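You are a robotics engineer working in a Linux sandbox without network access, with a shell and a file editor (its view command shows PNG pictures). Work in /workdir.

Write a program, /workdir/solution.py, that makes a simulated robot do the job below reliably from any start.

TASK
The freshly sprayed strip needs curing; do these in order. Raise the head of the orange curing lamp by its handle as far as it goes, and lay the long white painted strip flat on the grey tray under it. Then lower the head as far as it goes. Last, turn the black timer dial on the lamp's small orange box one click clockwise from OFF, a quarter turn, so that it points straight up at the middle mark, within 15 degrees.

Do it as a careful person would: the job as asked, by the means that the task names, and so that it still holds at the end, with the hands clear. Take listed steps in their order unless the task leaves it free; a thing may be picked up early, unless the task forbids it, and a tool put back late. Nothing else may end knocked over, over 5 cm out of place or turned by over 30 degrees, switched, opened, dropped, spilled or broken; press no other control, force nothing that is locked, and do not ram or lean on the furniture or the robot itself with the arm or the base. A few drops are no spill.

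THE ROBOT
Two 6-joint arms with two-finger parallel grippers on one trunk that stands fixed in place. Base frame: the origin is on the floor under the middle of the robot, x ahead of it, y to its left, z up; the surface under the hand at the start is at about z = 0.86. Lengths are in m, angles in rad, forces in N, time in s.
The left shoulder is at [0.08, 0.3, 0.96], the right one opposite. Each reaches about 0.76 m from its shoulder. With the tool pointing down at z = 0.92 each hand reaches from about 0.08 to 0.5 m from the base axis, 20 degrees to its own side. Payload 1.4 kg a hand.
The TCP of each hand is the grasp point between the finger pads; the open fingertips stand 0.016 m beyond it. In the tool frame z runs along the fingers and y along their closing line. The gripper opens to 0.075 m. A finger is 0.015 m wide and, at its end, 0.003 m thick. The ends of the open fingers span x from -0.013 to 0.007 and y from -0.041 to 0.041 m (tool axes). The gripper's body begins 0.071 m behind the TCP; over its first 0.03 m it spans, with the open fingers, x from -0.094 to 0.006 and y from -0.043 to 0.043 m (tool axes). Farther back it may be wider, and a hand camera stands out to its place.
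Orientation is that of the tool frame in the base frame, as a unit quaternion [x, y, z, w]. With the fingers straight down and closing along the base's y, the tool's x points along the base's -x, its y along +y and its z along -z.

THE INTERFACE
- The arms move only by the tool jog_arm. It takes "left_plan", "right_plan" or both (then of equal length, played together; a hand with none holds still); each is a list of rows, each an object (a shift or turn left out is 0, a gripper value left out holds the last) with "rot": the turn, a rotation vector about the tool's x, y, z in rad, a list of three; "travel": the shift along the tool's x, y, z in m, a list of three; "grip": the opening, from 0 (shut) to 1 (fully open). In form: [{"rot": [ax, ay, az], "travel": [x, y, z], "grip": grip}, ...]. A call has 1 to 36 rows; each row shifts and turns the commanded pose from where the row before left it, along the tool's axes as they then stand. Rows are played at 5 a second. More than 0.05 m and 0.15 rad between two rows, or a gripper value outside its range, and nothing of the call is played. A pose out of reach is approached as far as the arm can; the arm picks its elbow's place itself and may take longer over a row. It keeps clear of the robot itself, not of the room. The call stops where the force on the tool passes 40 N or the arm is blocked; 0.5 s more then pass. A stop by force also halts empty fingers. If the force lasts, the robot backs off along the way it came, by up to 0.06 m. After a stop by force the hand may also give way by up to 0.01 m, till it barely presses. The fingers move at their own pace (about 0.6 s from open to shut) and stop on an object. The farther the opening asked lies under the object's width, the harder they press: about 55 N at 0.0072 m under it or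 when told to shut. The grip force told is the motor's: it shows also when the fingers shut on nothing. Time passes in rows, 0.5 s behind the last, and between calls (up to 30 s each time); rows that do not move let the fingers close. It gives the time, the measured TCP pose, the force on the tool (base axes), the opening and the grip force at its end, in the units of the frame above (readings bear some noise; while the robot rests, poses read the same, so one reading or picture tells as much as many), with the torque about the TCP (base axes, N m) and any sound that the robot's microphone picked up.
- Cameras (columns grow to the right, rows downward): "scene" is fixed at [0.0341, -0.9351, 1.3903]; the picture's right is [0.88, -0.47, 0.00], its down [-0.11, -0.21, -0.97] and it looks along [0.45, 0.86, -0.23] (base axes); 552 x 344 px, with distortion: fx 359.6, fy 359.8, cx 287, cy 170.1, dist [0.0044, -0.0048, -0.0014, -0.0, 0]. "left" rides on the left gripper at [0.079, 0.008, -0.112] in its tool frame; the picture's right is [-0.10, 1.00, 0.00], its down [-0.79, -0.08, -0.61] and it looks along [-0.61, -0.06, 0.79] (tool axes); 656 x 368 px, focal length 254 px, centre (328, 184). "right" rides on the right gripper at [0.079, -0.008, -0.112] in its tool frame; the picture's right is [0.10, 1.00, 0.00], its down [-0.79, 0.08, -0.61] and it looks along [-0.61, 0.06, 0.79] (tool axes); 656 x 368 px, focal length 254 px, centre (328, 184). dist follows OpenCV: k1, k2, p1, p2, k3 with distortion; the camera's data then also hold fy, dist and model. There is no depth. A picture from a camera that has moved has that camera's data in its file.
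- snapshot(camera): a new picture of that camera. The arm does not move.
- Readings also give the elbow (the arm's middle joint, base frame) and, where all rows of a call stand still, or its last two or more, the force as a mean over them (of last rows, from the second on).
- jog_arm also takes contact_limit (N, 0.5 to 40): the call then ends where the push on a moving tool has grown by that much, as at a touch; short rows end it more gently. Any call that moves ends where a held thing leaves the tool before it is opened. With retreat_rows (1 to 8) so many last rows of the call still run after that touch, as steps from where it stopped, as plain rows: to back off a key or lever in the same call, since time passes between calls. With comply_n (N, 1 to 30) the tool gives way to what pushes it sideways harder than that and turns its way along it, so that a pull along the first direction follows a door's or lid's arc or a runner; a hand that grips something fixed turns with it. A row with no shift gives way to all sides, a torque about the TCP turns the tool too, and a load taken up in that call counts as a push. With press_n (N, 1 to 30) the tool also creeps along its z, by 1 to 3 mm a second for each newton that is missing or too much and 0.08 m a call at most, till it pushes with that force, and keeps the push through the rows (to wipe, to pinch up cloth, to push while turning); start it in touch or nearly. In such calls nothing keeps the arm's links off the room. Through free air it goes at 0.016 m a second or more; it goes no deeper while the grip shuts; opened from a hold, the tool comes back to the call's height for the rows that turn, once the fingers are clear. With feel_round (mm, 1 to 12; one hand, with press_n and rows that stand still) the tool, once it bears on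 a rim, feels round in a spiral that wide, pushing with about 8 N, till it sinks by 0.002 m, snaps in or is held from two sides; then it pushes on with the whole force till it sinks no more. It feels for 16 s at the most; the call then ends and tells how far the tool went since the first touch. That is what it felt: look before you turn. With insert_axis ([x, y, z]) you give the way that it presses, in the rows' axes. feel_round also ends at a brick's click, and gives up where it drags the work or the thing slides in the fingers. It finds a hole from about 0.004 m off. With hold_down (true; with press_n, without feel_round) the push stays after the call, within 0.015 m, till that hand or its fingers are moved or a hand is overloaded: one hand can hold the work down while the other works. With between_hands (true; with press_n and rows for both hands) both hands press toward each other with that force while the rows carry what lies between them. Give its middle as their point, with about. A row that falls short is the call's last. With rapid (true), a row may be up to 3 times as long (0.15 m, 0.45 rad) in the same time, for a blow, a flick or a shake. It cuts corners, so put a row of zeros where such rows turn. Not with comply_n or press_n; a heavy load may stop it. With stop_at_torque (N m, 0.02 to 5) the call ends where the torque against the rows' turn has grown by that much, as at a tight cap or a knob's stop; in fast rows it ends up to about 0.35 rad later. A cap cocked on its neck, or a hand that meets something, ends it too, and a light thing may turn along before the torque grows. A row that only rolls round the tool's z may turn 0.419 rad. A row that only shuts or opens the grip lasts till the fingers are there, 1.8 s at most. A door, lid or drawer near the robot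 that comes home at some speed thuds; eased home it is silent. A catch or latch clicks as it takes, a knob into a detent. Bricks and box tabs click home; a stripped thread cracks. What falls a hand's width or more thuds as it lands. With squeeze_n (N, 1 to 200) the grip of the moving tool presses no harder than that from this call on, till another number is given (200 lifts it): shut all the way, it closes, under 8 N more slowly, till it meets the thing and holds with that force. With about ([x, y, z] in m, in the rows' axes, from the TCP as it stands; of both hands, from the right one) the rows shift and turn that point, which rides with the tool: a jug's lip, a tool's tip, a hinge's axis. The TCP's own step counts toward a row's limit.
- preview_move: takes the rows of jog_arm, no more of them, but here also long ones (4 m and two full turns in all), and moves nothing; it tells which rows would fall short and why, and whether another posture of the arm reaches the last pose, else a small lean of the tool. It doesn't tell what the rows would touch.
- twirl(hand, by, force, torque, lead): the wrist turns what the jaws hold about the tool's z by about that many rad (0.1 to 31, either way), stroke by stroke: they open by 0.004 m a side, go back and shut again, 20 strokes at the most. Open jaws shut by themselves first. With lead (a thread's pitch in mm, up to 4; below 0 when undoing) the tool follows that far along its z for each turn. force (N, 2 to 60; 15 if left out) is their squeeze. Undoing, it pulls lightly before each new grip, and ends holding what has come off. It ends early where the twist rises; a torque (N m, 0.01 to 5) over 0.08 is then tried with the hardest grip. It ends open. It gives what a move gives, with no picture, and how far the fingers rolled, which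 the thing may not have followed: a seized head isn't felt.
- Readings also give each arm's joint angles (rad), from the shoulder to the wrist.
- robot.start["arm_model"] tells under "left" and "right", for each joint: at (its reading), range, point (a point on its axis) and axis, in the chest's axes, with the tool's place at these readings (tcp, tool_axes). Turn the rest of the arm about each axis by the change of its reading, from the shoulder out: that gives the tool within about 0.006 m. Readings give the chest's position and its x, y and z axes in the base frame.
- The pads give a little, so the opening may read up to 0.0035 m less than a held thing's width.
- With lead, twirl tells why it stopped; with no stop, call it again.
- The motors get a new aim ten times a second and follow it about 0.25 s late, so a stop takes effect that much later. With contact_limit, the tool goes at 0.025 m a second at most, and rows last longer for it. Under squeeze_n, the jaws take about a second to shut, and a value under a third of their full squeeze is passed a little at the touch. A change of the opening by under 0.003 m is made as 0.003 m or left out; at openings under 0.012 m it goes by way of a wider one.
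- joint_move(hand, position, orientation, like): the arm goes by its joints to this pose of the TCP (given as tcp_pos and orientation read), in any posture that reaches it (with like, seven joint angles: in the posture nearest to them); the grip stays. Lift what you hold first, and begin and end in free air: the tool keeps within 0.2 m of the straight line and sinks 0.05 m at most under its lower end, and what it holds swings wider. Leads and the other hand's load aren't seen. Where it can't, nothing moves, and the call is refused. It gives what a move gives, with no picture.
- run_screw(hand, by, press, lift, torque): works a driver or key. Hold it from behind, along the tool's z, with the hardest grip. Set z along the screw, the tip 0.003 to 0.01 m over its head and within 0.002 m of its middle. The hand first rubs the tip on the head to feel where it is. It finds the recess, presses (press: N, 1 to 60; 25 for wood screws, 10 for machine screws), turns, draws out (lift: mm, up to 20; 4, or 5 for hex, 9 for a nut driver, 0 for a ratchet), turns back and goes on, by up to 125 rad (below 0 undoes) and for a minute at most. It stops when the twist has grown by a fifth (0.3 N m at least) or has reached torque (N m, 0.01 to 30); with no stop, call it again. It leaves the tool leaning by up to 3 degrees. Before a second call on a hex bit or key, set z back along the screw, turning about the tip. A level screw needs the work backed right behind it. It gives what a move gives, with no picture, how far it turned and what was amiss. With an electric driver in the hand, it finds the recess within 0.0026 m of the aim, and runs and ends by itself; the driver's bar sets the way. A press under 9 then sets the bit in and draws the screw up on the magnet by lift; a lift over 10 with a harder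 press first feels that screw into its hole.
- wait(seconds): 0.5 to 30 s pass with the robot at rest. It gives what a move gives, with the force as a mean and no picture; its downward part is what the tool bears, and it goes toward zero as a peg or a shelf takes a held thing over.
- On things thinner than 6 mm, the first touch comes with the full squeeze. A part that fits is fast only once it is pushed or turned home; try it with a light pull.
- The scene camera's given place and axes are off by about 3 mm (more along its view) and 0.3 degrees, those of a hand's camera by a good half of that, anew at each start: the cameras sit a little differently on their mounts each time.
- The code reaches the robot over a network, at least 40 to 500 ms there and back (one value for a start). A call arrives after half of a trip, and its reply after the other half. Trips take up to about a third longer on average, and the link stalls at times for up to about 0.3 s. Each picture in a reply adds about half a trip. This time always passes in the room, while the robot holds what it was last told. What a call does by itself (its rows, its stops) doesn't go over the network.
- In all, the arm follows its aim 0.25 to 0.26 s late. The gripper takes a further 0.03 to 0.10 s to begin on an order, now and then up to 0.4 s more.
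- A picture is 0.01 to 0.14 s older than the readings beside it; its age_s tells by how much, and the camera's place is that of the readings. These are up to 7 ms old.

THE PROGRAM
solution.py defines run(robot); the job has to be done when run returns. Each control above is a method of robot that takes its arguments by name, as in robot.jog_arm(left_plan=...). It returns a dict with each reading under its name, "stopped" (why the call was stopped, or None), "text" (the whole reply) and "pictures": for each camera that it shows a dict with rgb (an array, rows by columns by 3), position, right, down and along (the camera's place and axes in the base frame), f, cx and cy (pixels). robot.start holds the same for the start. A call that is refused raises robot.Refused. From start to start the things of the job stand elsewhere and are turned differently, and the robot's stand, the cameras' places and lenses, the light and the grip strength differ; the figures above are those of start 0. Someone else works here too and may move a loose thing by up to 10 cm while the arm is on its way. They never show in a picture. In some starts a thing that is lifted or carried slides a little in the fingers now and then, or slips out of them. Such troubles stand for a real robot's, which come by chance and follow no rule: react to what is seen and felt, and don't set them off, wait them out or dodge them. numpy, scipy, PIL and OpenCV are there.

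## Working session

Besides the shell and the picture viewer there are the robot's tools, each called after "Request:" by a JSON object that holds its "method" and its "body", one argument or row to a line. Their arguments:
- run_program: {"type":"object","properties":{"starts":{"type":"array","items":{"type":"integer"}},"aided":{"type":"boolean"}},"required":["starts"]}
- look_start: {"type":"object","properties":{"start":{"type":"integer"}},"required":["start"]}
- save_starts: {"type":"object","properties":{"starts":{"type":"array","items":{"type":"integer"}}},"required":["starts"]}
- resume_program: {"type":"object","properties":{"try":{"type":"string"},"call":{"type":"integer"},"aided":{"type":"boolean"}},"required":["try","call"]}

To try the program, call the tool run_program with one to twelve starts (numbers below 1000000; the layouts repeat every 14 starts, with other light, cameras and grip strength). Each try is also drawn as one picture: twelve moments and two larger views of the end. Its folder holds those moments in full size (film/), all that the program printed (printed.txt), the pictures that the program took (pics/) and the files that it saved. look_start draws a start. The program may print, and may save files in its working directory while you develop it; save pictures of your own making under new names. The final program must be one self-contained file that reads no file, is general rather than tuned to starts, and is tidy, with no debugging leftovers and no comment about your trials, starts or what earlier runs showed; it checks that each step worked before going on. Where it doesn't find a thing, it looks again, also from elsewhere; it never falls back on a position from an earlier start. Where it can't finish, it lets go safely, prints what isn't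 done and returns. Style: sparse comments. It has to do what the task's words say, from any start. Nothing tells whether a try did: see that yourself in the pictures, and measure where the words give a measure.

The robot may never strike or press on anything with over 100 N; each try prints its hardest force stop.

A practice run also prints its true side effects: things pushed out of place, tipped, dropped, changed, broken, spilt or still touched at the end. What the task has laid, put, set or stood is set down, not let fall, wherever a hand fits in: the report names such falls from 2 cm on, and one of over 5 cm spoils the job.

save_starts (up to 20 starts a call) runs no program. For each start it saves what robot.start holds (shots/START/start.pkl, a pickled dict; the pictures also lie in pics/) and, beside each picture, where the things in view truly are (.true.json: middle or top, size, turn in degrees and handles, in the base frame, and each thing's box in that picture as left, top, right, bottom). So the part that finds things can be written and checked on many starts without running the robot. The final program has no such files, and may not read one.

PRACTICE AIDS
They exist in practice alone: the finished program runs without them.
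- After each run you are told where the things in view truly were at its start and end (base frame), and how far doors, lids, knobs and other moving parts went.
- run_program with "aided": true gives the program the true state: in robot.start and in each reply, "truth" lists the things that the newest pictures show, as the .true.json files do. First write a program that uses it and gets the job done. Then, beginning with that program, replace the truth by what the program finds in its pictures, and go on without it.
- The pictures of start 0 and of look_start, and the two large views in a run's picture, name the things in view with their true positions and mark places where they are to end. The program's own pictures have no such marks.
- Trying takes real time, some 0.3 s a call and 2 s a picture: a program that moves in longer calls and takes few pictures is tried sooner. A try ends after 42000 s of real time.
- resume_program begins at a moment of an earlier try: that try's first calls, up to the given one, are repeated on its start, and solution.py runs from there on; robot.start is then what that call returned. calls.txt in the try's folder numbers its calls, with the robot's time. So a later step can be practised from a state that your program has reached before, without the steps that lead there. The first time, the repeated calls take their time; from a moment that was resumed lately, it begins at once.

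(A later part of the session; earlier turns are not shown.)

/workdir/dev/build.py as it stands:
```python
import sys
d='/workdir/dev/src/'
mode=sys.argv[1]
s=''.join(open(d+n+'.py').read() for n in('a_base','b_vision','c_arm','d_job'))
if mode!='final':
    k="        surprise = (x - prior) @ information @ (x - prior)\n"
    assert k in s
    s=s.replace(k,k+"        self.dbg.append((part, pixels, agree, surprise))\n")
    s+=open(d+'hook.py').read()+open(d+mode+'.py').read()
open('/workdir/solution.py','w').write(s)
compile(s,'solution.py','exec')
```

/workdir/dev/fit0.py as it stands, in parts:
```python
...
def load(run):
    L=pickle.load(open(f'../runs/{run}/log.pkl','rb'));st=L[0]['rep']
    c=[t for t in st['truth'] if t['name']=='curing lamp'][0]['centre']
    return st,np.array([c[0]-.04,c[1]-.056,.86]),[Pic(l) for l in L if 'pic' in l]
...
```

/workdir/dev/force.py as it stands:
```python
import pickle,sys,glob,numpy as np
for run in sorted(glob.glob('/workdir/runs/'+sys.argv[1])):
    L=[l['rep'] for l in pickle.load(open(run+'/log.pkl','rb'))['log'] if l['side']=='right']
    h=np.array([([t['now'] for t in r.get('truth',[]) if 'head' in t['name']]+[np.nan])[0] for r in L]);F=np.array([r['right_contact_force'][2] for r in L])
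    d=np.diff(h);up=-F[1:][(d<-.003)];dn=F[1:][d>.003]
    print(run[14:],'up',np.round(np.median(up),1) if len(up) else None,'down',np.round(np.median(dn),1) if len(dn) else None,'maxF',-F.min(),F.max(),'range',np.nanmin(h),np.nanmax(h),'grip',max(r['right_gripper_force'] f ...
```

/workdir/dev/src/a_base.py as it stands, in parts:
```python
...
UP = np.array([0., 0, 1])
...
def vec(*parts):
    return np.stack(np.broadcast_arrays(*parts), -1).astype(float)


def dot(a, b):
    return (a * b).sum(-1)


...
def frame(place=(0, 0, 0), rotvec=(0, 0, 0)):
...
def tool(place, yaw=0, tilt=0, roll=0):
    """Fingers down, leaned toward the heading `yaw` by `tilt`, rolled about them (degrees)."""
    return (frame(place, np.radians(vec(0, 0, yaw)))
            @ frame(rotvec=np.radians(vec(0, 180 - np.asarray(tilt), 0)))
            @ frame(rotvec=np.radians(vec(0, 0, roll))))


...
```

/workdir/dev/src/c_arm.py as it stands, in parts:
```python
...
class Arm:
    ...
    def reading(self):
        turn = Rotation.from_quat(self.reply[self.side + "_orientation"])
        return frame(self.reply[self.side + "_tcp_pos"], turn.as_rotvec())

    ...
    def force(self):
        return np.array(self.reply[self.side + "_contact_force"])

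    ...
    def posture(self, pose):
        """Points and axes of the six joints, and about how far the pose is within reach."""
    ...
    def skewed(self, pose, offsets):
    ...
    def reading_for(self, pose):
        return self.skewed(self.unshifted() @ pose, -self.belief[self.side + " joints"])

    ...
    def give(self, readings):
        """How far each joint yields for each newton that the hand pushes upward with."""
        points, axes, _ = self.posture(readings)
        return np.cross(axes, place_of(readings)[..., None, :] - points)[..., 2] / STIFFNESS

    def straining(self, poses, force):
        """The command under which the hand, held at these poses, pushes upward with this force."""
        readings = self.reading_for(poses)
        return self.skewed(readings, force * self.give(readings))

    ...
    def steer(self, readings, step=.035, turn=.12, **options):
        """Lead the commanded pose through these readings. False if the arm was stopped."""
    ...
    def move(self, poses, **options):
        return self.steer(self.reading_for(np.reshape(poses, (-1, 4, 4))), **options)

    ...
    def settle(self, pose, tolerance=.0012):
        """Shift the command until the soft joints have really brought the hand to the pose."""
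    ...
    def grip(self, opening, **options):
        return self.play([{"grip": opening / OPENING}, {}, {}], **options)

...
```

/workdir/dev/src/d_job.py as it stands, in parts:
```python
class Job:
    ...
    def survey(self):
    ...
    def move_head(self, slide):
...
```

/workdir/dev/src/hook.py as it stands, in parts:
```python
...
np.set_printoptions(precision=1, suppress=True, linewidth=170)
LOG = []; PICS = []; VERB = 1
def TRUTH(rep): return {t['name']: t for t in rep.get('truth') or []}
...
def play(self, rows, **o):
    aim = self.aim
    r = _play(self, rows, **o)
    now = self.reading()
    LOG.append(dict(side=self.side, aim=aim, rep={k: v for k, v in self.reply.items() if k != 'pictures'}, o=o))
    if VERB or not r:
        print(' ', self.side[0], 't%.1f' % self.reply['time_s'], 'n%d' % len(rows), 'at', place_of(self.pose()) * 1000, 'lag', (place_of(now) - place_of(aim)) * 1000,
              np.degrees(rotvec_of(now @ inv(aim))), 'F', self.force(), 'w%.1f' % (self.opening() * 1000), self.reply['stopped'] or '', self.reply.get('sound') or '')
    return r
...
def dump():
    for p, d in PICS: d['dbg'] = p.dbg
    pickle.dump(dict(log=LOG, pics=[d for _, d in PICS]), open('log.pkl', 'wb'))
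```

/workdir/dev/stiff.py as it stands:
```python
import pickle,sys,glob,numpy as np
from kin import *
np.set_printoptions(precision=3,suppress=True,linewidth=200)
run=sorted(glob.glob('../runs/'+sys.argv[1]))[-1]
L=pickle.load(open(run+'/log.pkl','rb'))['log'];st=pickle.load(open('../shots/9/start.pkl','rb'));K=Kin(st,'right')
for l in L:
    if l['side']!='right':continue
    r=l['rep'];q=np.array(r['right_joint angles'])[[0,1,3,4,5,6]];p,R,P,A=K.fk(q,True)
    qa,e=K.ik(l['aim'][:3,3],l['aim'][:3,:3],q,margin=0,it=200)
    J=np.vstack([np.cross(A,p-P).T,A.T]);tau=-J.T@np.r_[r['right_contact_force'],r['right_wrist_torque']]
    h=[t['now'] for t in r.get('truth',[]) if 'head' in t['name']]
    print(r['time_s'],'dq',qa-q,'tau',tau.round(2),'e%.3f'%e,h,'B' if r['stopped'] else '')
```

```bash
cd /workdir/dev; python3 force.py '007*'; grep -c FAIL ../runs/007*/printed.txt
```

```text
007_start0 up 30.4 down 10.1 maxF 35.2 11.8 range 0.0 0.1 grip 55.9 [' the force on the tool passed '] DOWN
007_start1 up 25.8 down 6.3 maxF 30.3 9.2 range -0.0 0.1 grip 52.6 [] DOWN
007_start11 up 0.8 down 15.7 maxF 35.4 15.7 range 0.0502 0.1 grip 50.7 [' the arm was blocked; the comm', ' the force on the tool passed ', ' the arm was blocked; the comm'] UNFINISHED the lamp head does not go to its stop
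007_start12 up 28.2 down 6.0 maxF 30.9 10.4 range -0.0 0.1 grip 58.7 [' the force on the tool passed '] DOWN
007_start2 up 24.8 down 8.0 maxF 28.9 8.9 range 0.0 0.1 grip 56.9 [' the force on the tool passed ', ' the arm was blocked; the comm', ' the force on the tool passed '] DOWN
007_start23 up 26.2 down 6.6 maxF 29.6 10.1 range -0.0 0.1 grip 52.5 [] DOWN
007_start3 up 26.4 down 5.9 maxF 30.3 10.2 range 0.0 0.1 grip 60.5 [] DOWN
007_start37 up 32.0 down 11.8 maxF 36.2 14.5 range 0.0 0.1 grip 52.7 [' the force on the tool passed '] DOWN
../runs/007_start0/printed.txt:0
../runs/007_start1/printed.txt:0
../runs/007_start11/printed.txt:3
../runs/007_start12/printed.txt:0
../runs/007_start2/printed.txt:0
../runs/007_start23/printed.txt:0
../runs/007_start3/printed.txt:0
../runs/007_start37/printed.txt:0
```

```bash
cd /workdir/dev; python3 stiff.py 007_start11 | sed -n 8,62p | cut -c1-150 | sed 's/e0.000//'; grep -n 'FAIL\|stopped' ../runs/007_start11/printed.txt | cut -c1-150;  python3 stiff.py 007_start2 | grep -B3 -A1 'B$' | cut -c1-150
```

```text
20.6 dq [-0.003  0.01  -0.012  0.007 -0.008  0.005] tau [ 0.94  0.42 -0.97 -0.18 -1.51 -0.19]  [0.055] 
21.6 dq [-0.003  0.015 -0.018  0.011 -0.008  0.007] tau [ 0.84  0.76 -0.42 -0.09 -1.12 -0.05]  [0.055] 
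23.1 dq [-0.003  0.012 -0.013  0.014 -0.006  0.009] tau [-0.07  0.5   0.25 -0.01 -0.11  0.06]  [0.0557] 
24.7 dq [-0.001 -0.034 -0.045 -0.025 -0.012 -0.033] tau [ 0.83 -3.15 -2.96 -0.55 -1.08 -0.58]  [0.0557] 
25.9 dq [-0.001 -0.055 -0.059 -0.064 -0.015 -0.058] tau [ 2.34 -4.63 -5.18 -1.02 -2.32 -0.92]  [0.0557] 
27.1 dq [-0.001 -0.076 -0.073 -0.095 -0.018 -0.073] tau [-0.49 -6.21 -4.32 -0.92 -0.01 -0.64]  [0.0557] 
28.3 dq [-0.001 -0.098 -0.088 -0.12  -0.021 -0.09 ] tau [-0.58 -8.12 -5.44 -1.21  0.44 -0.75]  [0.0557] 
29.5 dq [-0.001 -0.118 -0.098 -0.162 -0.024 -0.114] tau [-0.72 -9.75 -6.34 -1.39  0.31 -0.85]  [0.0556] 
30.6 dq [-0.001 -0.132 -0.105 -0.175 -0.025 -0.123] tau [  1.65 -10.38  -9.08  -1.94  -2.02  -1.38]  [0.0556] 
31.6 dq [-0.001 -0.142 -0.11  -0.19  -0.027 -0.13 ] tau [  0.38 -11.42  -8.53  -1.83  -0.52  -1.25]  [0.0556] 
32.6 dq [-0.001 -0.153 -0.12  -0.196 -0.028 -0.132] tau [ -0.4  -12.13  -8.36  -1.85   0.27  -1.15]  [0.0553] 
33.6 dq [-0.001 -0.165 -0.127 -0.198 -0.03  -0.13 ] tau [  0.57 -12.09  -9.48  -2.09  -1.17  -1.33]  [0.0542] 
34.6 dq [-0.001 -0.174 -0.138 -0.2   -0.031 -0.131] tau [  0.69 -13.56 -10.44  -2.29  -1.26  -1.47]  [0.0528] 
35.8 dq [-0.001 -0.189 -0.149 -0.252 -0.027 -0.172] tau [ 1.29 -1.25 -2.05 -0.47 -1.32 -0.27]  [0.0502] B
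36.8 dq [-0.001  0.004  0.004 -0.032 -0.001 -0.022] tau [ 0.86 -0.81 -1.57 -0.37 -0.84 -0.27]  [0.0502] 
38.2 dq [-0.001 -0.002  0.002  0.037 -0.004  0.03 ] tau [-0.   -0.29 -0.41 -0.11 -0.25 -0.02]  [0.0502] 
39.4 dq [ 0.007 -0.017  0.016  0.065  0.001  0.053] tau [-0.9  -0.94  0.63  0.05  1.34  0.08]  [0.0502] 
42.6 dq [ 0.003 -0.006  0.011  0.039 -0.005  0.041] tau [-0.31 -0.49 -0.   -0.    0.32 -0.01]  [0.0502] 
44.1 dq [-0.003  0.011  0.005  0.055 -0.014  0.047] tau [ 0.54  0.35 -0.53 -0.1  -0.81 -0.06]  [0.0502] 
45.1 dq [-0.002  0.004  0.004  0.051 -0.013  0.045] tau [ 0.62  0.75 -0.49 -0.09 -1.05 -0.07]  [0.0502] 
46.1 dq [-0.001 -0.001  0.008  0.039 -0.01   0.04 ] tau [ 0.    0.09 -0.36 -0.03 -0.48 -0.1 ]  [0.0502] 
47.1 dq [ 0.001 -0.009  0.012  0.05  -0.007  0.042] tau [-0.55 -1.3  -0.58 -0.1   0.3  -0.12]  [0.0502] 
48.5 dq [-0.001  0.012  0.008  0.02  -0.011  0.023] tau [ 0.62  0.58 -1.07 -0.25 -1.73 -0.13]  [0.0502] 
49.5 dq [-0.003  0.016  0.008  0.051 -0.017  0.045] tau [-0.07  0.7   0.53  0.09  0.01  0.11]  [0.0502] 
50.6 dq [-0.004  0.016  0.012  0.023 -0.011  0.027] tau [-0.16  0.08  0.07 -0.02 -0.01  0.07]  [0.0502] 
52.0 dq [-0.004  0.016  0.012  0.028 -0.012  0.029] tau [-0.27  0.77  0.37  0.04 -0.11  0.09]  [0.0512] 
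53.8 dq [ 0.    -0.027 -0.049 -0.039 -0.002 -0.037] tau [ 0.91 -3.97 -3.67 -0.74 -1.07 -0.7 ]  [0.0512] 
55.0 dq [ 0.    -0.055 -0.057 -0.07  -0.01  -0.057] tau [ 2.06 -5.54 -5.77 -1.21 -2.33 -0.99]  [0.0512] 
56.2 dq [ 0.    -0.075 -0.074 -0.091 -0.013 -0.069] tau [-0.46 -6.87 -4.5  -1.    0.52 -0.69]  [0.0511] 
57.5 dq [-0.001 -0.102 -0.087 -0.109 -0.023 -0.078] tau [-0.61 -9.79 -6.44 -1.37  0.61 -1.01]  [0.0511] 
58.7 dq [-0.001 -0.128 -0.1   -0.121 -0.03  -0.083] tau [ 0.14 -9.81 -7.03 -1.53 -0.22 -1.03]  [0.051] 
59.7 dq [-0.001 -0.139 -0.104 -0.141 -0.031 -0.094] tau [  0.23 -11.57  -7.93  -1.67  -0.    -1.2 ]  [0.051] 
60.7 dq [ 0.    -0.151 -0.107 -0.161 -0.033 -0.106] tau [  2.36 -11.78 -10.65  -2.2   -3.2   -1.68]  [0.0508] 
62.2 dq [ 0.    -0.167 -0.122 -0.195 -0.032 -0.134] tau [-0.98 -2.11 -0.83 -0.16  0.69 -0.15]  [0.0508] 
63.2 dq [ 0.    -0.183 -0.113 -0.179 -0.034 -0.11 ] tau [-0.98 -1.81 -0.59 -0.22  0.74 -0.  ]  [0.0508] 
64.2 dq [ 0.    -0.194 -0.119 -0.195 -0.035 -0.119] tau [-0.23 -2.68 -1.87 -0.41 -0.01 -0.29]  [0.0508] 
65.3 dq [ 0.    -0.204 -0.125 -0.207 -0.037 -0.127] tau [-0.19 -3.88 -2.38 -0.54  0.41 -0.32]  [0.0508] 
66.3 dq [ 0.    -0.215 -0.138 -0.204 -0.04  -0.125] tau [ 0.91 -4.24 -3.64 -0.83 -1.   -0.46]  [0.0508] 
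67.3 dq [ 0.    -0.226 -0.148 -0.214 -0.042 -0.128] tau [ 0.56 -5.11 -3.36 -0.79 -0.18 -0.46]  [0.0508] 
68.3 dq [ 0.    -0.237 -0.152 -0.232 -0.043 -0.141] tau [ 0.03 -6.1  -4.14 -0.91 -0.03 -0.6 ]  [0.0508] 
69.3 dq [ 0.002 -0.249 -0.16  -0.245 -0.045 -0.148] tau [ 0.36 -6.96 -5.34 -1.14 -0.66 -0.77]  [0.0508] 
70.4 dq [ 0.002 -0.26  -0.168 -0.258 -0.046 -0.157] tau [ 0.59 -7.6  -6.14 -1.27 -1.03 -0.95]  [0.0507] 
72.6 dq [-0.007 -0.026 -0.068 -0.089 -0.009 -0.131] tau [ 1.17  7.88  5.14  1.21 -0.4   0.51]  [0.1] 
74.0 dq [-0.008 -0.044 -0.081 -0.125 -0.037 -0.167] tau [ 0.31  7.    4.2   1.07 -0.25  0.24]  [0.1] 
75.2 dq [-0.004 -0.154 -0.011 -0.49   0.003 -0.346] tau [-0.38 -0.15  0.08 -0.    0.21  0.07]  [0.1] 
79.9 dq [-0.044 -0.217  0.012 -0.147 -0.061 -0.03 ] tau [-0.15 -1.11 -1.42 -0.66  0.14 -0.05]  [0.1] 
85.1 dq [-0.01  -0.149 -0.04  -0.478 -0.01  -0.348] tau [-1.05 -0.41  0.63  0.19  0.7   0.08]  [0.1] 
87.1 dq [-0.007 -0.127 -0.139 -0.179 -0.048 -0.135] tau [-1.1  -0.2   0.43 -0.01  0.54  0.1 ]  [0.1] 
88.1 dq [-0.003 -0.16  -0.095 -0.21  -0.042 -0.137] tau [-0.49 -0.63  0.51  0.02  0.87  0.09]  [0.1] 
89.1 dq [-0.001 -0.151 -0.085 -0.246 -0.037 -0.162] tau [-1.   -0.53  0.6   0.07  0.86  0.06]  [0.1] 
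90.2 dq [ 0.    -0.143 -0.095 -0.233 -0.033 -0.159] tau [-0.65 -0.08  0.56  0.06  0.57  0.07]  [0.1] 
92.8 dq [-0.014 -0.115 -0.15  -0.241 -0.032 -0.195] tau [ 0.5   0.63 -0.37 -0.07 -0.79 -0.11]  [0.1] 
94.4 dq [-0.013 -0.163 -0.269 -0.159 -0.081 -0.109] tau [ 1.44 -3.12 -4.62 -1.06 -2.29 -0.29]  [0.0999] 
95.8 dq [-0.011 -0.276 -0.256 -0.264 -0.108 -0.104] tau [-0.99 -9.99 -8.54 -2.03 -0.66 -0.58]  [0.0999] 
96.9 dq [-0.014 -0.342 -0.34  -0.34  -0.161 -0.084] tau [-0.03 -0.46 -0.25 -0.06  0.06 -0.02]  [0.0945] B
30:  r t35.8 n2 at [-116.7   -8.7  347.6] lag [  68.8   37.4 -151. ] [-9.  22.7 -0.7] F [-6.8 -3.6 -7. ] w13.8 stopped in row 2 (right hand): the arm 
66:    pic 7 lamp FAIL q0.60 n149 s4 [ 687.1 -216.5  858.8] [0.6]
71:    pic 9 lamp FAIL q0.59 n114 s4 [ 687.4 -216.2  859.2] [0.8]
79:  r t96.9 n3 at [-86.2   6.3 237. ] lag [  90.8   54.3 -296.2] [-21.9  49.3  -8.2] F [ 0.3  0.2 -0.8] w41.3 stopped in row 3 (right hand): the forc
87:    pic 10 head FAIL q0.53 n53 s18 [126.6] []
110:  r t135.7 n2 at [-116.5  -11.1  320.2] lag [  52.5   26.5 -140.2] [-7.7 21.  -0.6] F [-4.9 -2.  -4.3] w13.8 stopped in row 2 (right hand): the ar
38.2 dq [ 0.    -0.16  -0.127 -0.197 -0.009 -0.124] tau [  0.56 -12.6   -8.88  -2.02  -0.36  -1.26] e0.000 [0.0424] 
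39.3 dq [ 0.    -0.155 -0.125 -0.198 -0.004 -0.124] tau [  0.71 -12.73  -9.04  -2.08  -0.65  -1.3 ] e0.000 [0.0331] 
40.4 dq [ 0.    -0.145 -0.13  -0.189  0.009 -0.116] tau [  1.32 -12.21  -8.97  -2.14  -1.14  -1.3 ] e0.000 [0.0193] 
41.4 dq [ 0.    -0.132 -0.168 -0.179  0.035 -0.12 ] tau [ 0.16 -0.04  0.09 -0.03  0.46  0.13] e0.000 [0.0061] B
42.5 dq [ 0.     0.011 -0.02   0.006  0.001 -0.01 ] tau [ 1.24 -0.12 -1.01 -0.33 -1.16 -0.25] e0.000 [0.0061] 
--
58.7 dq [ 0.    -0.082 -0.079 -0.017 -0.008 -0.014] tau [-1.86 -5.18 -2.12 -0.38  1.91 -0.19] e0.000 [0.0084] 
60.0 dq [ 0.    -0.105 -0.09  -0.051 -0.011 -0.034] tau [-1.22 -7.14 -4.06 -0.86  0.94 -0.53] e0.000 [0.0083] 
61.3 dq [-0.002 -0.124 -0.109 -0.069 -0.011 -0.05 ] tau [-1.17 -8.97 -4.7  -0.9   1.63 -0.66] e0.000 [0.0083] 
62.9 dq [-0.002 -0.142 -0.124 -0.093 -0.002 -0.068] tau [ 1.25  1.33  0.19 -0.04 -0.88 -0.  ] e0.000 [0.0087] B
64.0 dq [ 0.    -0.004 -0.007  0.04   0.007  0.02 ] tau [-0.07  0.02  0.19  0.13  0.22 -0.06] e0.000 [0.0088] 
--
84.9 dq [-0.002 -0.136 -0.096 -0.153 -0.024 -0.096] tau [  0.74 -11.11  -7.97  -1.83  -1.16  -1.3 ] e0.000 [0.0085] 
86.0 dq [-0.003 -0.148 -0.103 -0.14  -0.025 -0.082] tau [ -0.28 -12.02  -7.32  -1.57   0.6   -1.05] e0.000 [0.0055] 
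87.0 dq [-0.002 -0.142 -0.116 -0.133 -0.023 -0.084] tau [  1.65 -11.72  -8.4   -1.91  -1.47  -1.4 ] e0.000 [0.0039] 
88.4 dq [-0.002 -0.156 -0.128 -0.157 -0.01  -0.1  ] tau [ 1.17 -0.8  -1.29 -0.37 -0.97 -0.29] e0.000 [0.0] B
89.4 dq [-0.002 -0.    -0.004  0.012 -0.008  0.004] tau [ 0.96 -0.32 -1.13 -0.34 -1.35 -0.37] e0.000 [0.0] 
```

```bash
cd /workdir/dev; python3 - <<'E'
import pickle,numpy as np
for run,ts in(('007_start11',(33.6,34.6,35.8,60.7,62.2,63.2,135.7)),('007_start2',(40.4,41.4,61.3,62.9,87.0,88.4))):
    L=pickle.load(open(f'../runs/{run}/log.pkl','rb'))['log']
    for l in L:
        r=l['rep']
        if any(abs(r['time_s']-t)<.06 for t in ts):
            print(run,r['time_s'],l['aim'][:3,3].round(3),[x for x in r['text'].split('\n') if not x.startswith(('left_','chest','time_s','right_or','right_el','right_gr','right joints','right_wr','truth'))], [k for k in r if not k.startswith(('left_','right_','chest'))][:0])
E
```

```text
007_start11 33.6 [ 0.504 -0.259  1.342] ['right_tcp_pos: [0.5595, -0.2286, 1.2126]', 'right_contact_force: [-5.9, -2.4, -30.0]', 'right_joint angles: [0.49, 0.536, 0.0, 1.183, -0.201, 2.915, -1.545]'] []
007_start11 34.6 [ 0.498 -0.262  1.351] ['right_tcp_pos: [0.5592, -0.2286, 1.2145]', 'right_contact_force: [-5.3, -2.4, -33.0]', 'right_joint angles: [0.49, 0.534, 0.0, 1.182, -0.209, 2.915, -1.553]'] []
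007_start11 35.8 [ 0.492 -0.265  1.36 ] ['right_tcp_pos: [0.5609, -0.2275, 1.2093]', 'right_contact_force: [-6.8, -3.6, -7.0]', 'right_joint angles: [0.49, 0.539, 0.0, 1.178, -0.164, 2.909, -1.52]', 'stops so far: 1', 'stopped in row 2 (right hand): the arm was blocked; the commanded pose is now the measured one'] []
007_start11 60.7 [ 0.513 -0.254  1.331] ['right_tcp_pos: [0.5607, -0.2285, 1.2155]', 'right_contact_force: [-14.9, -6.8, -35.4]', 'right_joint angles: [0.489, 0.543, 0.0, 1.162, -0.194, 2.915, -1.55]', 'stops so far: 1'] []
007_start11 62.2 [ 0.507 -0.257  1.339] ['right_tcp_pos: [0.5627, -0.2274, 1.209]', 'right_contact_force: [3.5, 2.5, -2.3]', 'right_joint angles: [0.489, 0.548, 0.0, 1.169, -0.175, 2.913, -1.531]', 'stops so far: 1'] []
007_start11 63.2 [ 0.504 -0.259  1.341] ['right_tcp_pos: [0.5625, -0.2273, 1.2091]', 'right_contact_force: [4.0, 2.6, -1.1]', 'right_joint angles: [0.489, 0.548, 0.0, 1.187, -0.236, 2.913, -1.564]', 'stops so far: 1'] []
007_start11 135.7 [ 0.509 -0.257  1.323] ['right_tcp_pos: [0.5613, -0.2309, 1.1825]', 'right_contact_force: [-4.9, -2.0, -4.3]', 'right_joint angles: [0.483, 0.527, 0.0, 1.283, -0.211, 2.901, -1.48]', 'stops so far: 3, the hardest at 40 N', 'stopped in row 2 (right hand): the arm was blocked; the commanded pose is now the measured one'] []
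007_start2 40.4 [ 0.503 -0.232  1.362] ['right_tcp_pos: [0.5633, -0.1941, 1.2415]', 'right_contact_force: [-2.6, -2.9, -28.6]', 'right_joint angles: [0.548, 0.569, 0.0, 1.018, -0.086, 2.869, -1.515]'] []
007_start2 41.4 [ 0.5   -0.233  1.373] ['right_tcp_pos: [0.5661, -0.1921, 1.2482]', 'right_contact_force: [1.6, -0.5, 0.8]', 'right_joint angles: [0.548, 0.574, 0.0, 0.976, -0.033, 2.843, -1.511]', 'stops so far: 1, the hardest at 40 N', 'stopped in row 2 (right hand): the force on the tool passed its limit at 40 N (the readings are from after the stop); the commanded pose is now the measured one'] []
007_start2 61.3 [ 0.52  -0.22   1.347] ['right_tcp_pos: [0.5671, -0.1905, 1.2514]', 'right_contact_force: [10.1, 4.6, -12.4]', 'right_joint angles: [0.552, 0.628, 0.0, 0.89, -0.042, 2.892, -1.545]', 'stops so far: 1, the hardest at 40 N'] []
007_start2 62.9 [ 0.515 -0.223  1.356] ['right_tcp_pos: [0.57, -0.1882, 1.2457]', 'right_contact_force: [-4.7, -3.8, -0.8]', 'right_joint angles: [0.552, 0.635, 0.0, 0.895, -0.03, 2.883, -1.534]', 'stops so far: 2, the hardest at 40 N', 'stopped in row 2 (right hand): the arm was blocked; the commanded pose is now the measured one'] []
007_start2 87.0 [ 0.509 -0.227  1.366] ['right_tcp_pos: [0.5631, -0.192, 1.2564]', 'right_contact_force: [-4.0, -3.8, -28.9]', 'right_joint angles: [0.552, 0.627, 0.0, 0.864, 0.007, 2.902, -1.527]', 'stops so far: 2, the hardest at 40 N'] []
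007_start2 88.4 [ 0.502 -0.231  1.375] ['right_tcp_pos: [0.5657, -0.1908, 1.2547]', 'right_contact_force: [-5.5, -4.0, -6.1]', 'right_joint angles: [0.552, 0.632, 0.0, 0.859, 0.023, 2.889, -1.52]', 'stops so far: 3, the hardest at 40 N', 'stopped in row 2 (right hand): the force on the tool passed its limit at 40 N (the readings are from after the stop); the commanded pose is now the measured one'] []
```

```bash
cd /workdir/dev/src; python3 - <<'E'
s=open('hook.py').read()
s=s.replace("LOG = [];","_OUT = open('dev.txt', 'w'); say = print\ndef print(*a): say(*a, file=_OUT); _OUT.flush()\nLOG = [];")
s=s.replace("self.reply['stopped'] or ''","(self.reply['stopped'] or '')[:75]")
open('hook.py','w').write(s)
E
cat > x1.py <<'E'
def run(robot):
    j=Job(robot);R=j.right;b=j.belief
    try:
        j.survey();j.move_head(0);print('UP')
        for pitch,swing,mode in((90,76,0),(90,62,0),(90,45,0),(112,62,0),(125,55,0),(90,70,1),(90,70,2),(90,70,3)):
            hold=lambda be,dx=0:tool((-.115+dx,0,.395),0,pitch,-90)@frame(rotvec=np.radians(vec(0,be,0)))
            be=np.arange(-10,55.);A=R.posture(R.reading_for(hold(be)))[1];sw=np.degrees(np.arcsin(np.abs(dot(A[:,5],A[:,1]))));be=be[np.abs(sw-swing).argmin()]
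            print('RAMP',pitch,swing,mode,be,R.give(R.reading_for(hold(be)))*1000)
            R.move(hold(be,-.05));R.settle(hold(be,-.035),.003);R.move(hold(be),step=.015);R.settle(hold(be),.003);R.grip(0)
            if mode==0 or mode==3:
                R.steer([R.straining(hold(be),12)],step=.012)
                for F in np.arange(13,46,1 if mode==0 else 4.):
                    ok=R.steer([R.straining(hold(be),F)],step=.03)
                    if ok: ok=R.play([{},{},{}])
                    print('F',F,R.reply.get('right_mean force'))
                    if not ok or R.force()[2]>-.25*F: break
            elif mode==1:
                R.steer([R.straining(hold(be),20)],step=.012)
                for k in range(3):
                    ok=R.play([{}]*15,press_n=30,insert_axis=(R.aim[:3,:3].T@UP).tolist());print(R.reply['text'].split('stops so')[-1][-400:],R.reply.get('right_mean force'))
                    if not ok: break
            else:
                ok=R.steer([R.straining(hold(be),F) for F in np.arange(2,46,1.5)],step=.02);print(R.reply['stopped'])
            for k in range(4):
                R.play([{},{},{}]);f=R.reply['right_mean force'][2]
                if abs(f)<6: break
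                T=R.reading();R.aim=R.skewed(T,-f*R.give(T));R.steer([T],step=.015)
            R.aim=R.reading()
            R.grip(.045);R.steer([frame((-.05,0,0))@R.aim])
    except Unfinished as e: print('UNFINISHED',e)
    finally: dump()
E
python3 ../build.py x1
```

```text
(no output)
```

Request:
{"method": "run_program", "body": {
  "starts": [12],
  "aided": true
}}

```text
start 12: the program ran to its end; ended at 231 s after 183 calls; force stops 3, the hardest at 40 N; side effects: none; picture: runs/008_start12/film.png
truly, at the start (base frame, m): curing lamp head middle [0.729, -0.22, 1.206], slid to 0.055 (shut 0.0, open 0.1); sprayed toe strip middle [0.63, 0.154, 0.869], turned -174.0 degrees; curing timer middle [0.559, 0.037, 0.92], turned to -0.0 degrees (shut 0.0, open 180.0); mixer stop button middle [0.531, 0.43, 0.967], slid to -0.0 (shut 0.0, open 0.004); mixer start button middle [0.531, 0.5, 0.967], slid to -0.0 (shut 0.0, open 0.004); bare filler strip middle [0.61, -0.56, 0.869], turned -180.0 degrees; brush drawer middle [0.623, 0.1, 0.674], slid to 0.0 (shut 0.0, open 0.32); mix time dial middle [0.542, 0.62, 0.988], turned to 60.0 degrees (shut 0.0, open 120.0); standoff drawer middle [0.623, -0.5, 0.674], slid to 0.0 (shut 0.0, open 0.32); curing lamp middle [0.73, -0.164, 1.127], turned -90.0 degrees; paint mixer middle [0.69, 0.52, 0.995], turned -90.0 degrees; spray button middle [0.485, -0.713, 0.93], slid to -0.0 (shut 0.0, open 0.004); booth fan switch middle [0.479, -0.713, 1.025], turned to 0.0 degrees (shut 0.0, open 90.0)
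truly, at the end (base frame, m): curing lamp head middle [0.732, -0.222, 1.258], slid to 0.0033 (shut 0.0, open 0.1); sprayed toe strip middle [0.63, 0.154, 0.869], turned -174.0 degrees; curing tray top [0.692, -0.223, 0.875], turned -89.0 degrees; curing timer middle [0.558, 0.033, 0.92], turned to 0.0 degrees (shut 0.0, open 180.0); mixer stop button middle [0.531, 0.43, 0.967], slid to -0.0 (shut 0.0, open 0.004); mixer start button middle [0.531, 0.5, 0.967], slid to -0.0 (shut 0.0, open 0.004); curing lamp middle [0.732, -0.166, 1.127], turned -89.0 degrees
truly, parts that move: curing lamp head slides from 0 (shut) to 100 (open) mm: 55 at the start, -0 to 55.9 on the way, 3.3 at the end; curing timer turns from 0 (shut) to 180 (open) degrees: -0 at the start, -0 to -0 on the way, 0 at the end; mixer stop button slides from 0 (shut) to 4 (open) mm: -0 at the start, -0 to -0 on the way, -0 at the end; mixer start button slides from 0 (shut) to 4 (open) mm: -0 at the start, -0 to -0 on the way, -0 at the end; brush drawer slides from 0 (shut) to 320 (open) mm: 0 at the start, 0 to 0 on the way, 0 at the end; mix time dial turns from 0 (shut) to 120 (open) degrees: 60 at the start, 60 to 60 on the way, 60 at the end; standoff drawer slides from 0 (shut) to 320 (open) mm: 0 at the start, 0 to 0 on the way, 0 at the end; spray button slides from 0 (shut) to 4 (open) mm: -0 at the start, -0 to -0 on the way, -0 at the end
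```

```bash
cd /workdir/dev; python3 - <<'E'
import re
T=open('../runs/008_start12/dev.txt').read().split('RAMP')[1:]
for t in T:
    L=t.split('\n');print('RAMP',L[0])
    idx=[i for i,l in enumerate(L) if l.startswith('F ')]
    if idx: print('\n'.join(l[:190] for l in L[idx[-1]-7:idx[-1]+1] if ' n3 ' not in l or 'stopp' in l))
    else: print('\n'.join(l[:190] for l in L[-22:-3] if 'w13' in l or not l.startswith('  r')))
E
```

```text
RAMP  90 76 0 47.0 [ 0.  -5.8 -3.9 -7.   0.6 -4.4]
  r t74.7 n2 at [-117.8   -1.   400.7] lag [ 48.9  27.7 -94.7] [-6.3 14.1 -0.3] F [  0.   -0.2 -24.3] w13.5  
F 23 [1.34, 1.13, -22.13]
  r t76.8 n2 at [-117.8   -0.9  401.3] lag [ 51.7  29.3 -98.2] [-6.6 14.8 -0.3] F [  8.1   4.6 -16.7] w13.5  
F 24 [9.02, 4.78, -16.93]
  r t79.5 n2 at [-116.     0.3  394.2] lag [  56.3   32.1 -109.3] [-7.  16.3 -0.3] F [-1.2 -0.8 -1.9] w13.5 stopped in row 2 (right hand): the arm was blocked; the commanded pose is n 
F 25 None
RAMP  90 62 0 33.0 [  0.   -5.8  -4.5 -11.4   0.6  -4.4]
  r t85.5 n2 at [-155.2   -1.9  399.5] lag [-5.7 -2.2  9.3] [ 0.2 -1.1 -0. ] F [-4.5 -1.9 -3.3] w44.5  
  r t86.5 n2 at [-148.6    1.4  393.4] lag [-4.3 -0.8  7.7] [ 0.3 -1.3  0.2] F [-3.4 -1.7 -2.2] w44.5  
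  r t87.9 n4 at [-121.5   -1.7  404.1] lag [-6.6 -1.8  8.9] [ 0.4 -1.3 -0.2] F [-4.9 -2.2 -3.5] w44.5  
  r t88.8 n2 at [-114.3   -0.5  397.1] lag [-5.9 -2.4 11.1] [-0.  -1.2 -0.1] F [-6.3 -2.5 -3.6] w44.5  
  r t92.6 n9 at [-116.    -1.   397.2] lag [ 25.5  13.  -66.3] [-4.6 11.2 -0.4] F [ 0.   0.4 -9.7] w13.8  
  r t94.1 n2 at [-115.     0.3  392.2] lag [ 29.2  15.8 -76.8] [-5.  12.9 -0.4] F [-2.1 -1.4 -0.4] w13.8 stopped in row 2 (right hand): the arm was blocked; the commanded pose is n 
F 13 None
RAMP  90 45 0 19.0 [  0.   -5.9  -5.1 -15.9   0.5  -4.4]
  r t100.1 n2 at [-154.5   -2.7  397.1] lag [-4.  -1.2  5.1] [-0.  -0.8 -0.3] F [-1.3  0.9  0. ] w44.7  
  r t101.1 n2 at [-149.5    0.2  394.8] lag [-3.4 -1.   5. ] [ 0.1 -0.7 -0.2] F [-4.1 -1.2 -3. ] w44.7  
  r t102.5 n4 at [-119.4   -0.7  400.7] lag [-4.4 -0.8  5.6] [ 0.1 -0.7 -0.1] F [-4.9 -1.7 -3.6] w44.7  
  r t103.4 n2 at [-114.3    0.6  396.2] lag [-3.8 -0.2  6.8] [-0.1 -0.9  0.1] F [-2.6 -0.9 -1.7] w44.7  
  r t107.9 n10 at [-114.7    1.4  390.7] lag [ 32.4  16.6 -93. ] [-5.5 16.4  0.4] F [-4.  -1.4 -0.7] w13.8 stopped in row 10 (right hand): the arm was blocked; the commanded pose is  
  r t110.0 n5 at [-115.     2.5  389.3] lag [  35.6   19.4 -101.5] [-5.9 17.7  0.5] F [-2.  -1.5  0.7] w13.8 stopped in row 5 (right hand): the arm was blocked; the commanded pose is n 
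F 13 None
RAMP  112 62 0 37.0 [ 0.  -5.8 -4.1 -7.7 10.8 -4.1]
  r t127.9 n2 at [-113.1    2.6  393.7] lag [ 32.    8.8 -84.1] [ 0.  14.5 -5.1] F [ -0.6  -0.3 -15.4] w13.8  
F 14 [-0.72, -0.27, -15.23]
  r t130.0 n2 at [-113.     2.1  394. ] lag [ 35.    9.  -89.7] [ 0.1 15.5 -5.3] F [ -0.4   0.4 -14.8] w13.8  
F 15 [0.37, 0.1, -15.23]
  r t132.7 n2 at [-111.4    2.3  387.4] lag [  39.6   10.  -101.9] [ 0.5 17.6 -5.9] F [-4.2 -3.5 -2.9] w13.8 stopped in row 2 (right hand): the arm was blocked; the commanded pose is n 
F 16 None
RAMP  125 55 0 35.0 [ 0.  -5.8 -3.8 -5.9 13.2 -3.6]
  r t174.4 n2 at [-109.8   -2.9  400.3] lag [  77.7    3.9 -124.7] [ 2.8 38.1  0.1] F [-19.1   2.2 -25.6] w13.8  
F 23 [-19.13, 2.43, -25.75]
  r t176.5 n2 at [-109.6   -3.4  404.4] lag [  82.2    3.9 -125.8] [ 3.2 38.8  0.1] F [-20.1   2.4 -27.7] w13.8  
F 24 [-18.63, 2.76, -26.52]
  r t178.6 n2 at [-107.1   -4.4  397.6] lag [  89.2    3.5 -137.6] [ 3.8 41.2 -0.5] F [-3.6 -0.4 -3.8] w13.5 stopped in row 2 (right hand): the force on the tool passed its limit at 40 
F 25 None
RAMP  90 70 1 41.0 [ 0.  -5.8 -4.1 -8.9  0.6 -4.4]
 90 70 1 41.0 [ 0.  -5.8 -4.1 -8.9  0.6 -4.4]
  r t189.6 n3 at [-114.2    0.1  395.1] lag [-4.9 -1.8  9.7] [-0.1 -1.4  0.2] F [-2.1  0.2  0.4] w13.8  
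  r t192.6 n12 at [-116.5   -0.2  401.3] lag [ 44.   24.7 -90.9] [-6.6 14.   0.1] F [  1.3   0.6 -19. ] w13.8  
  r t193.8 n15 at [-114.9    1.5  394.7] lag [ 46.1  26.7 -97.3] [-6.5 16.5 -0.5] F [3.7 1.7 2.4] w13.8 stopped in row 3 (right hand): the force on the tool passed its limit at 40 
 far: 8, the hardest at 40 N
stopped in row 3 (right hand): the force on the tool passed its limit at 40 N (the readings are from after the stop); the commanded pose is now the measured one [-11.01, -5.69, -28.25]
  r t194.9 n3 at [-114.6    1.6  394.6] lag [ 0.2  0.1 -0.1] [-0.1 -0.2 -0. ] F [5.2 3.  2.7] w13.8  
RAMP  90 70 2 41.0 [ 0.  -5.8 -4.1 -8.9  0.6 -4.4]
 90 70 2 41.0 [ 0.  -5.8 -4.1 -8.9  0.6 -4.4]
  r t205.2 n3 at [-114.1    0.   392.8] lag [-4.9 -1.4  6.1] [ 0.1 -0.7  0. ] F [-5.3 -2.1  0.1] w13.8  
  r t210.5 n32 at [-115.4    0.5  396.8] lag [ 134.9   74.4 -199.3] [-14.9  35.6   1.4] F [-6.3 -4.6 -6.5] w13.8 stopped in row 24 (right hand): the arm was blocked; the commanded pose is  
stopped in row 24 (right hand): the arm was blocked; the commanded pose is now the measured one
  r t211.6 n3 at [-115.1    1.3  396.5] lag [ 0.3  0.8 -0.3] [-0.1  0.   0.1] F [-1.8 -1.6 -1.4] w13.8  
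RAMP  90 70 3 41.0 [ 0.  -5.8 -4.1 -8.9  0.6 -4.4]
  r t219.5 n2 at [-114.3   -0.   396.1] lag [-7.1 -0.7 12.2] [ 0.3 -2.2 -1. ] F [-5.6 -2.4 -3.6] w44.7  
  r t223.2 n8 at [-115.1    1.   398.3] lag [ 24.5  14.4 -56.2] [-4.1  8.4 -0.6] F [ 2.5  1.3 -5.6] w13.5  
  r t224.2 n2 at [-115.4    1.4  398.7] lag [ 26.6  16.2 -60.6] [-4.3  9.1 -0.7] F [ 1.5  0.3 -8.2] w13.5  
F 13.0 [2.02, 0.55, -8.38]
  r t226.8 n2 at [-113.7    1.7  393.3] lag [ 38.6  22.2 -85. ] [-5.6 12.8 -0.7] F [-2.  -3.   0.1] w13.5 stopped in row 2 (right hand): the arm was blocked; the commanded pose is n 
F 17.0 None
```

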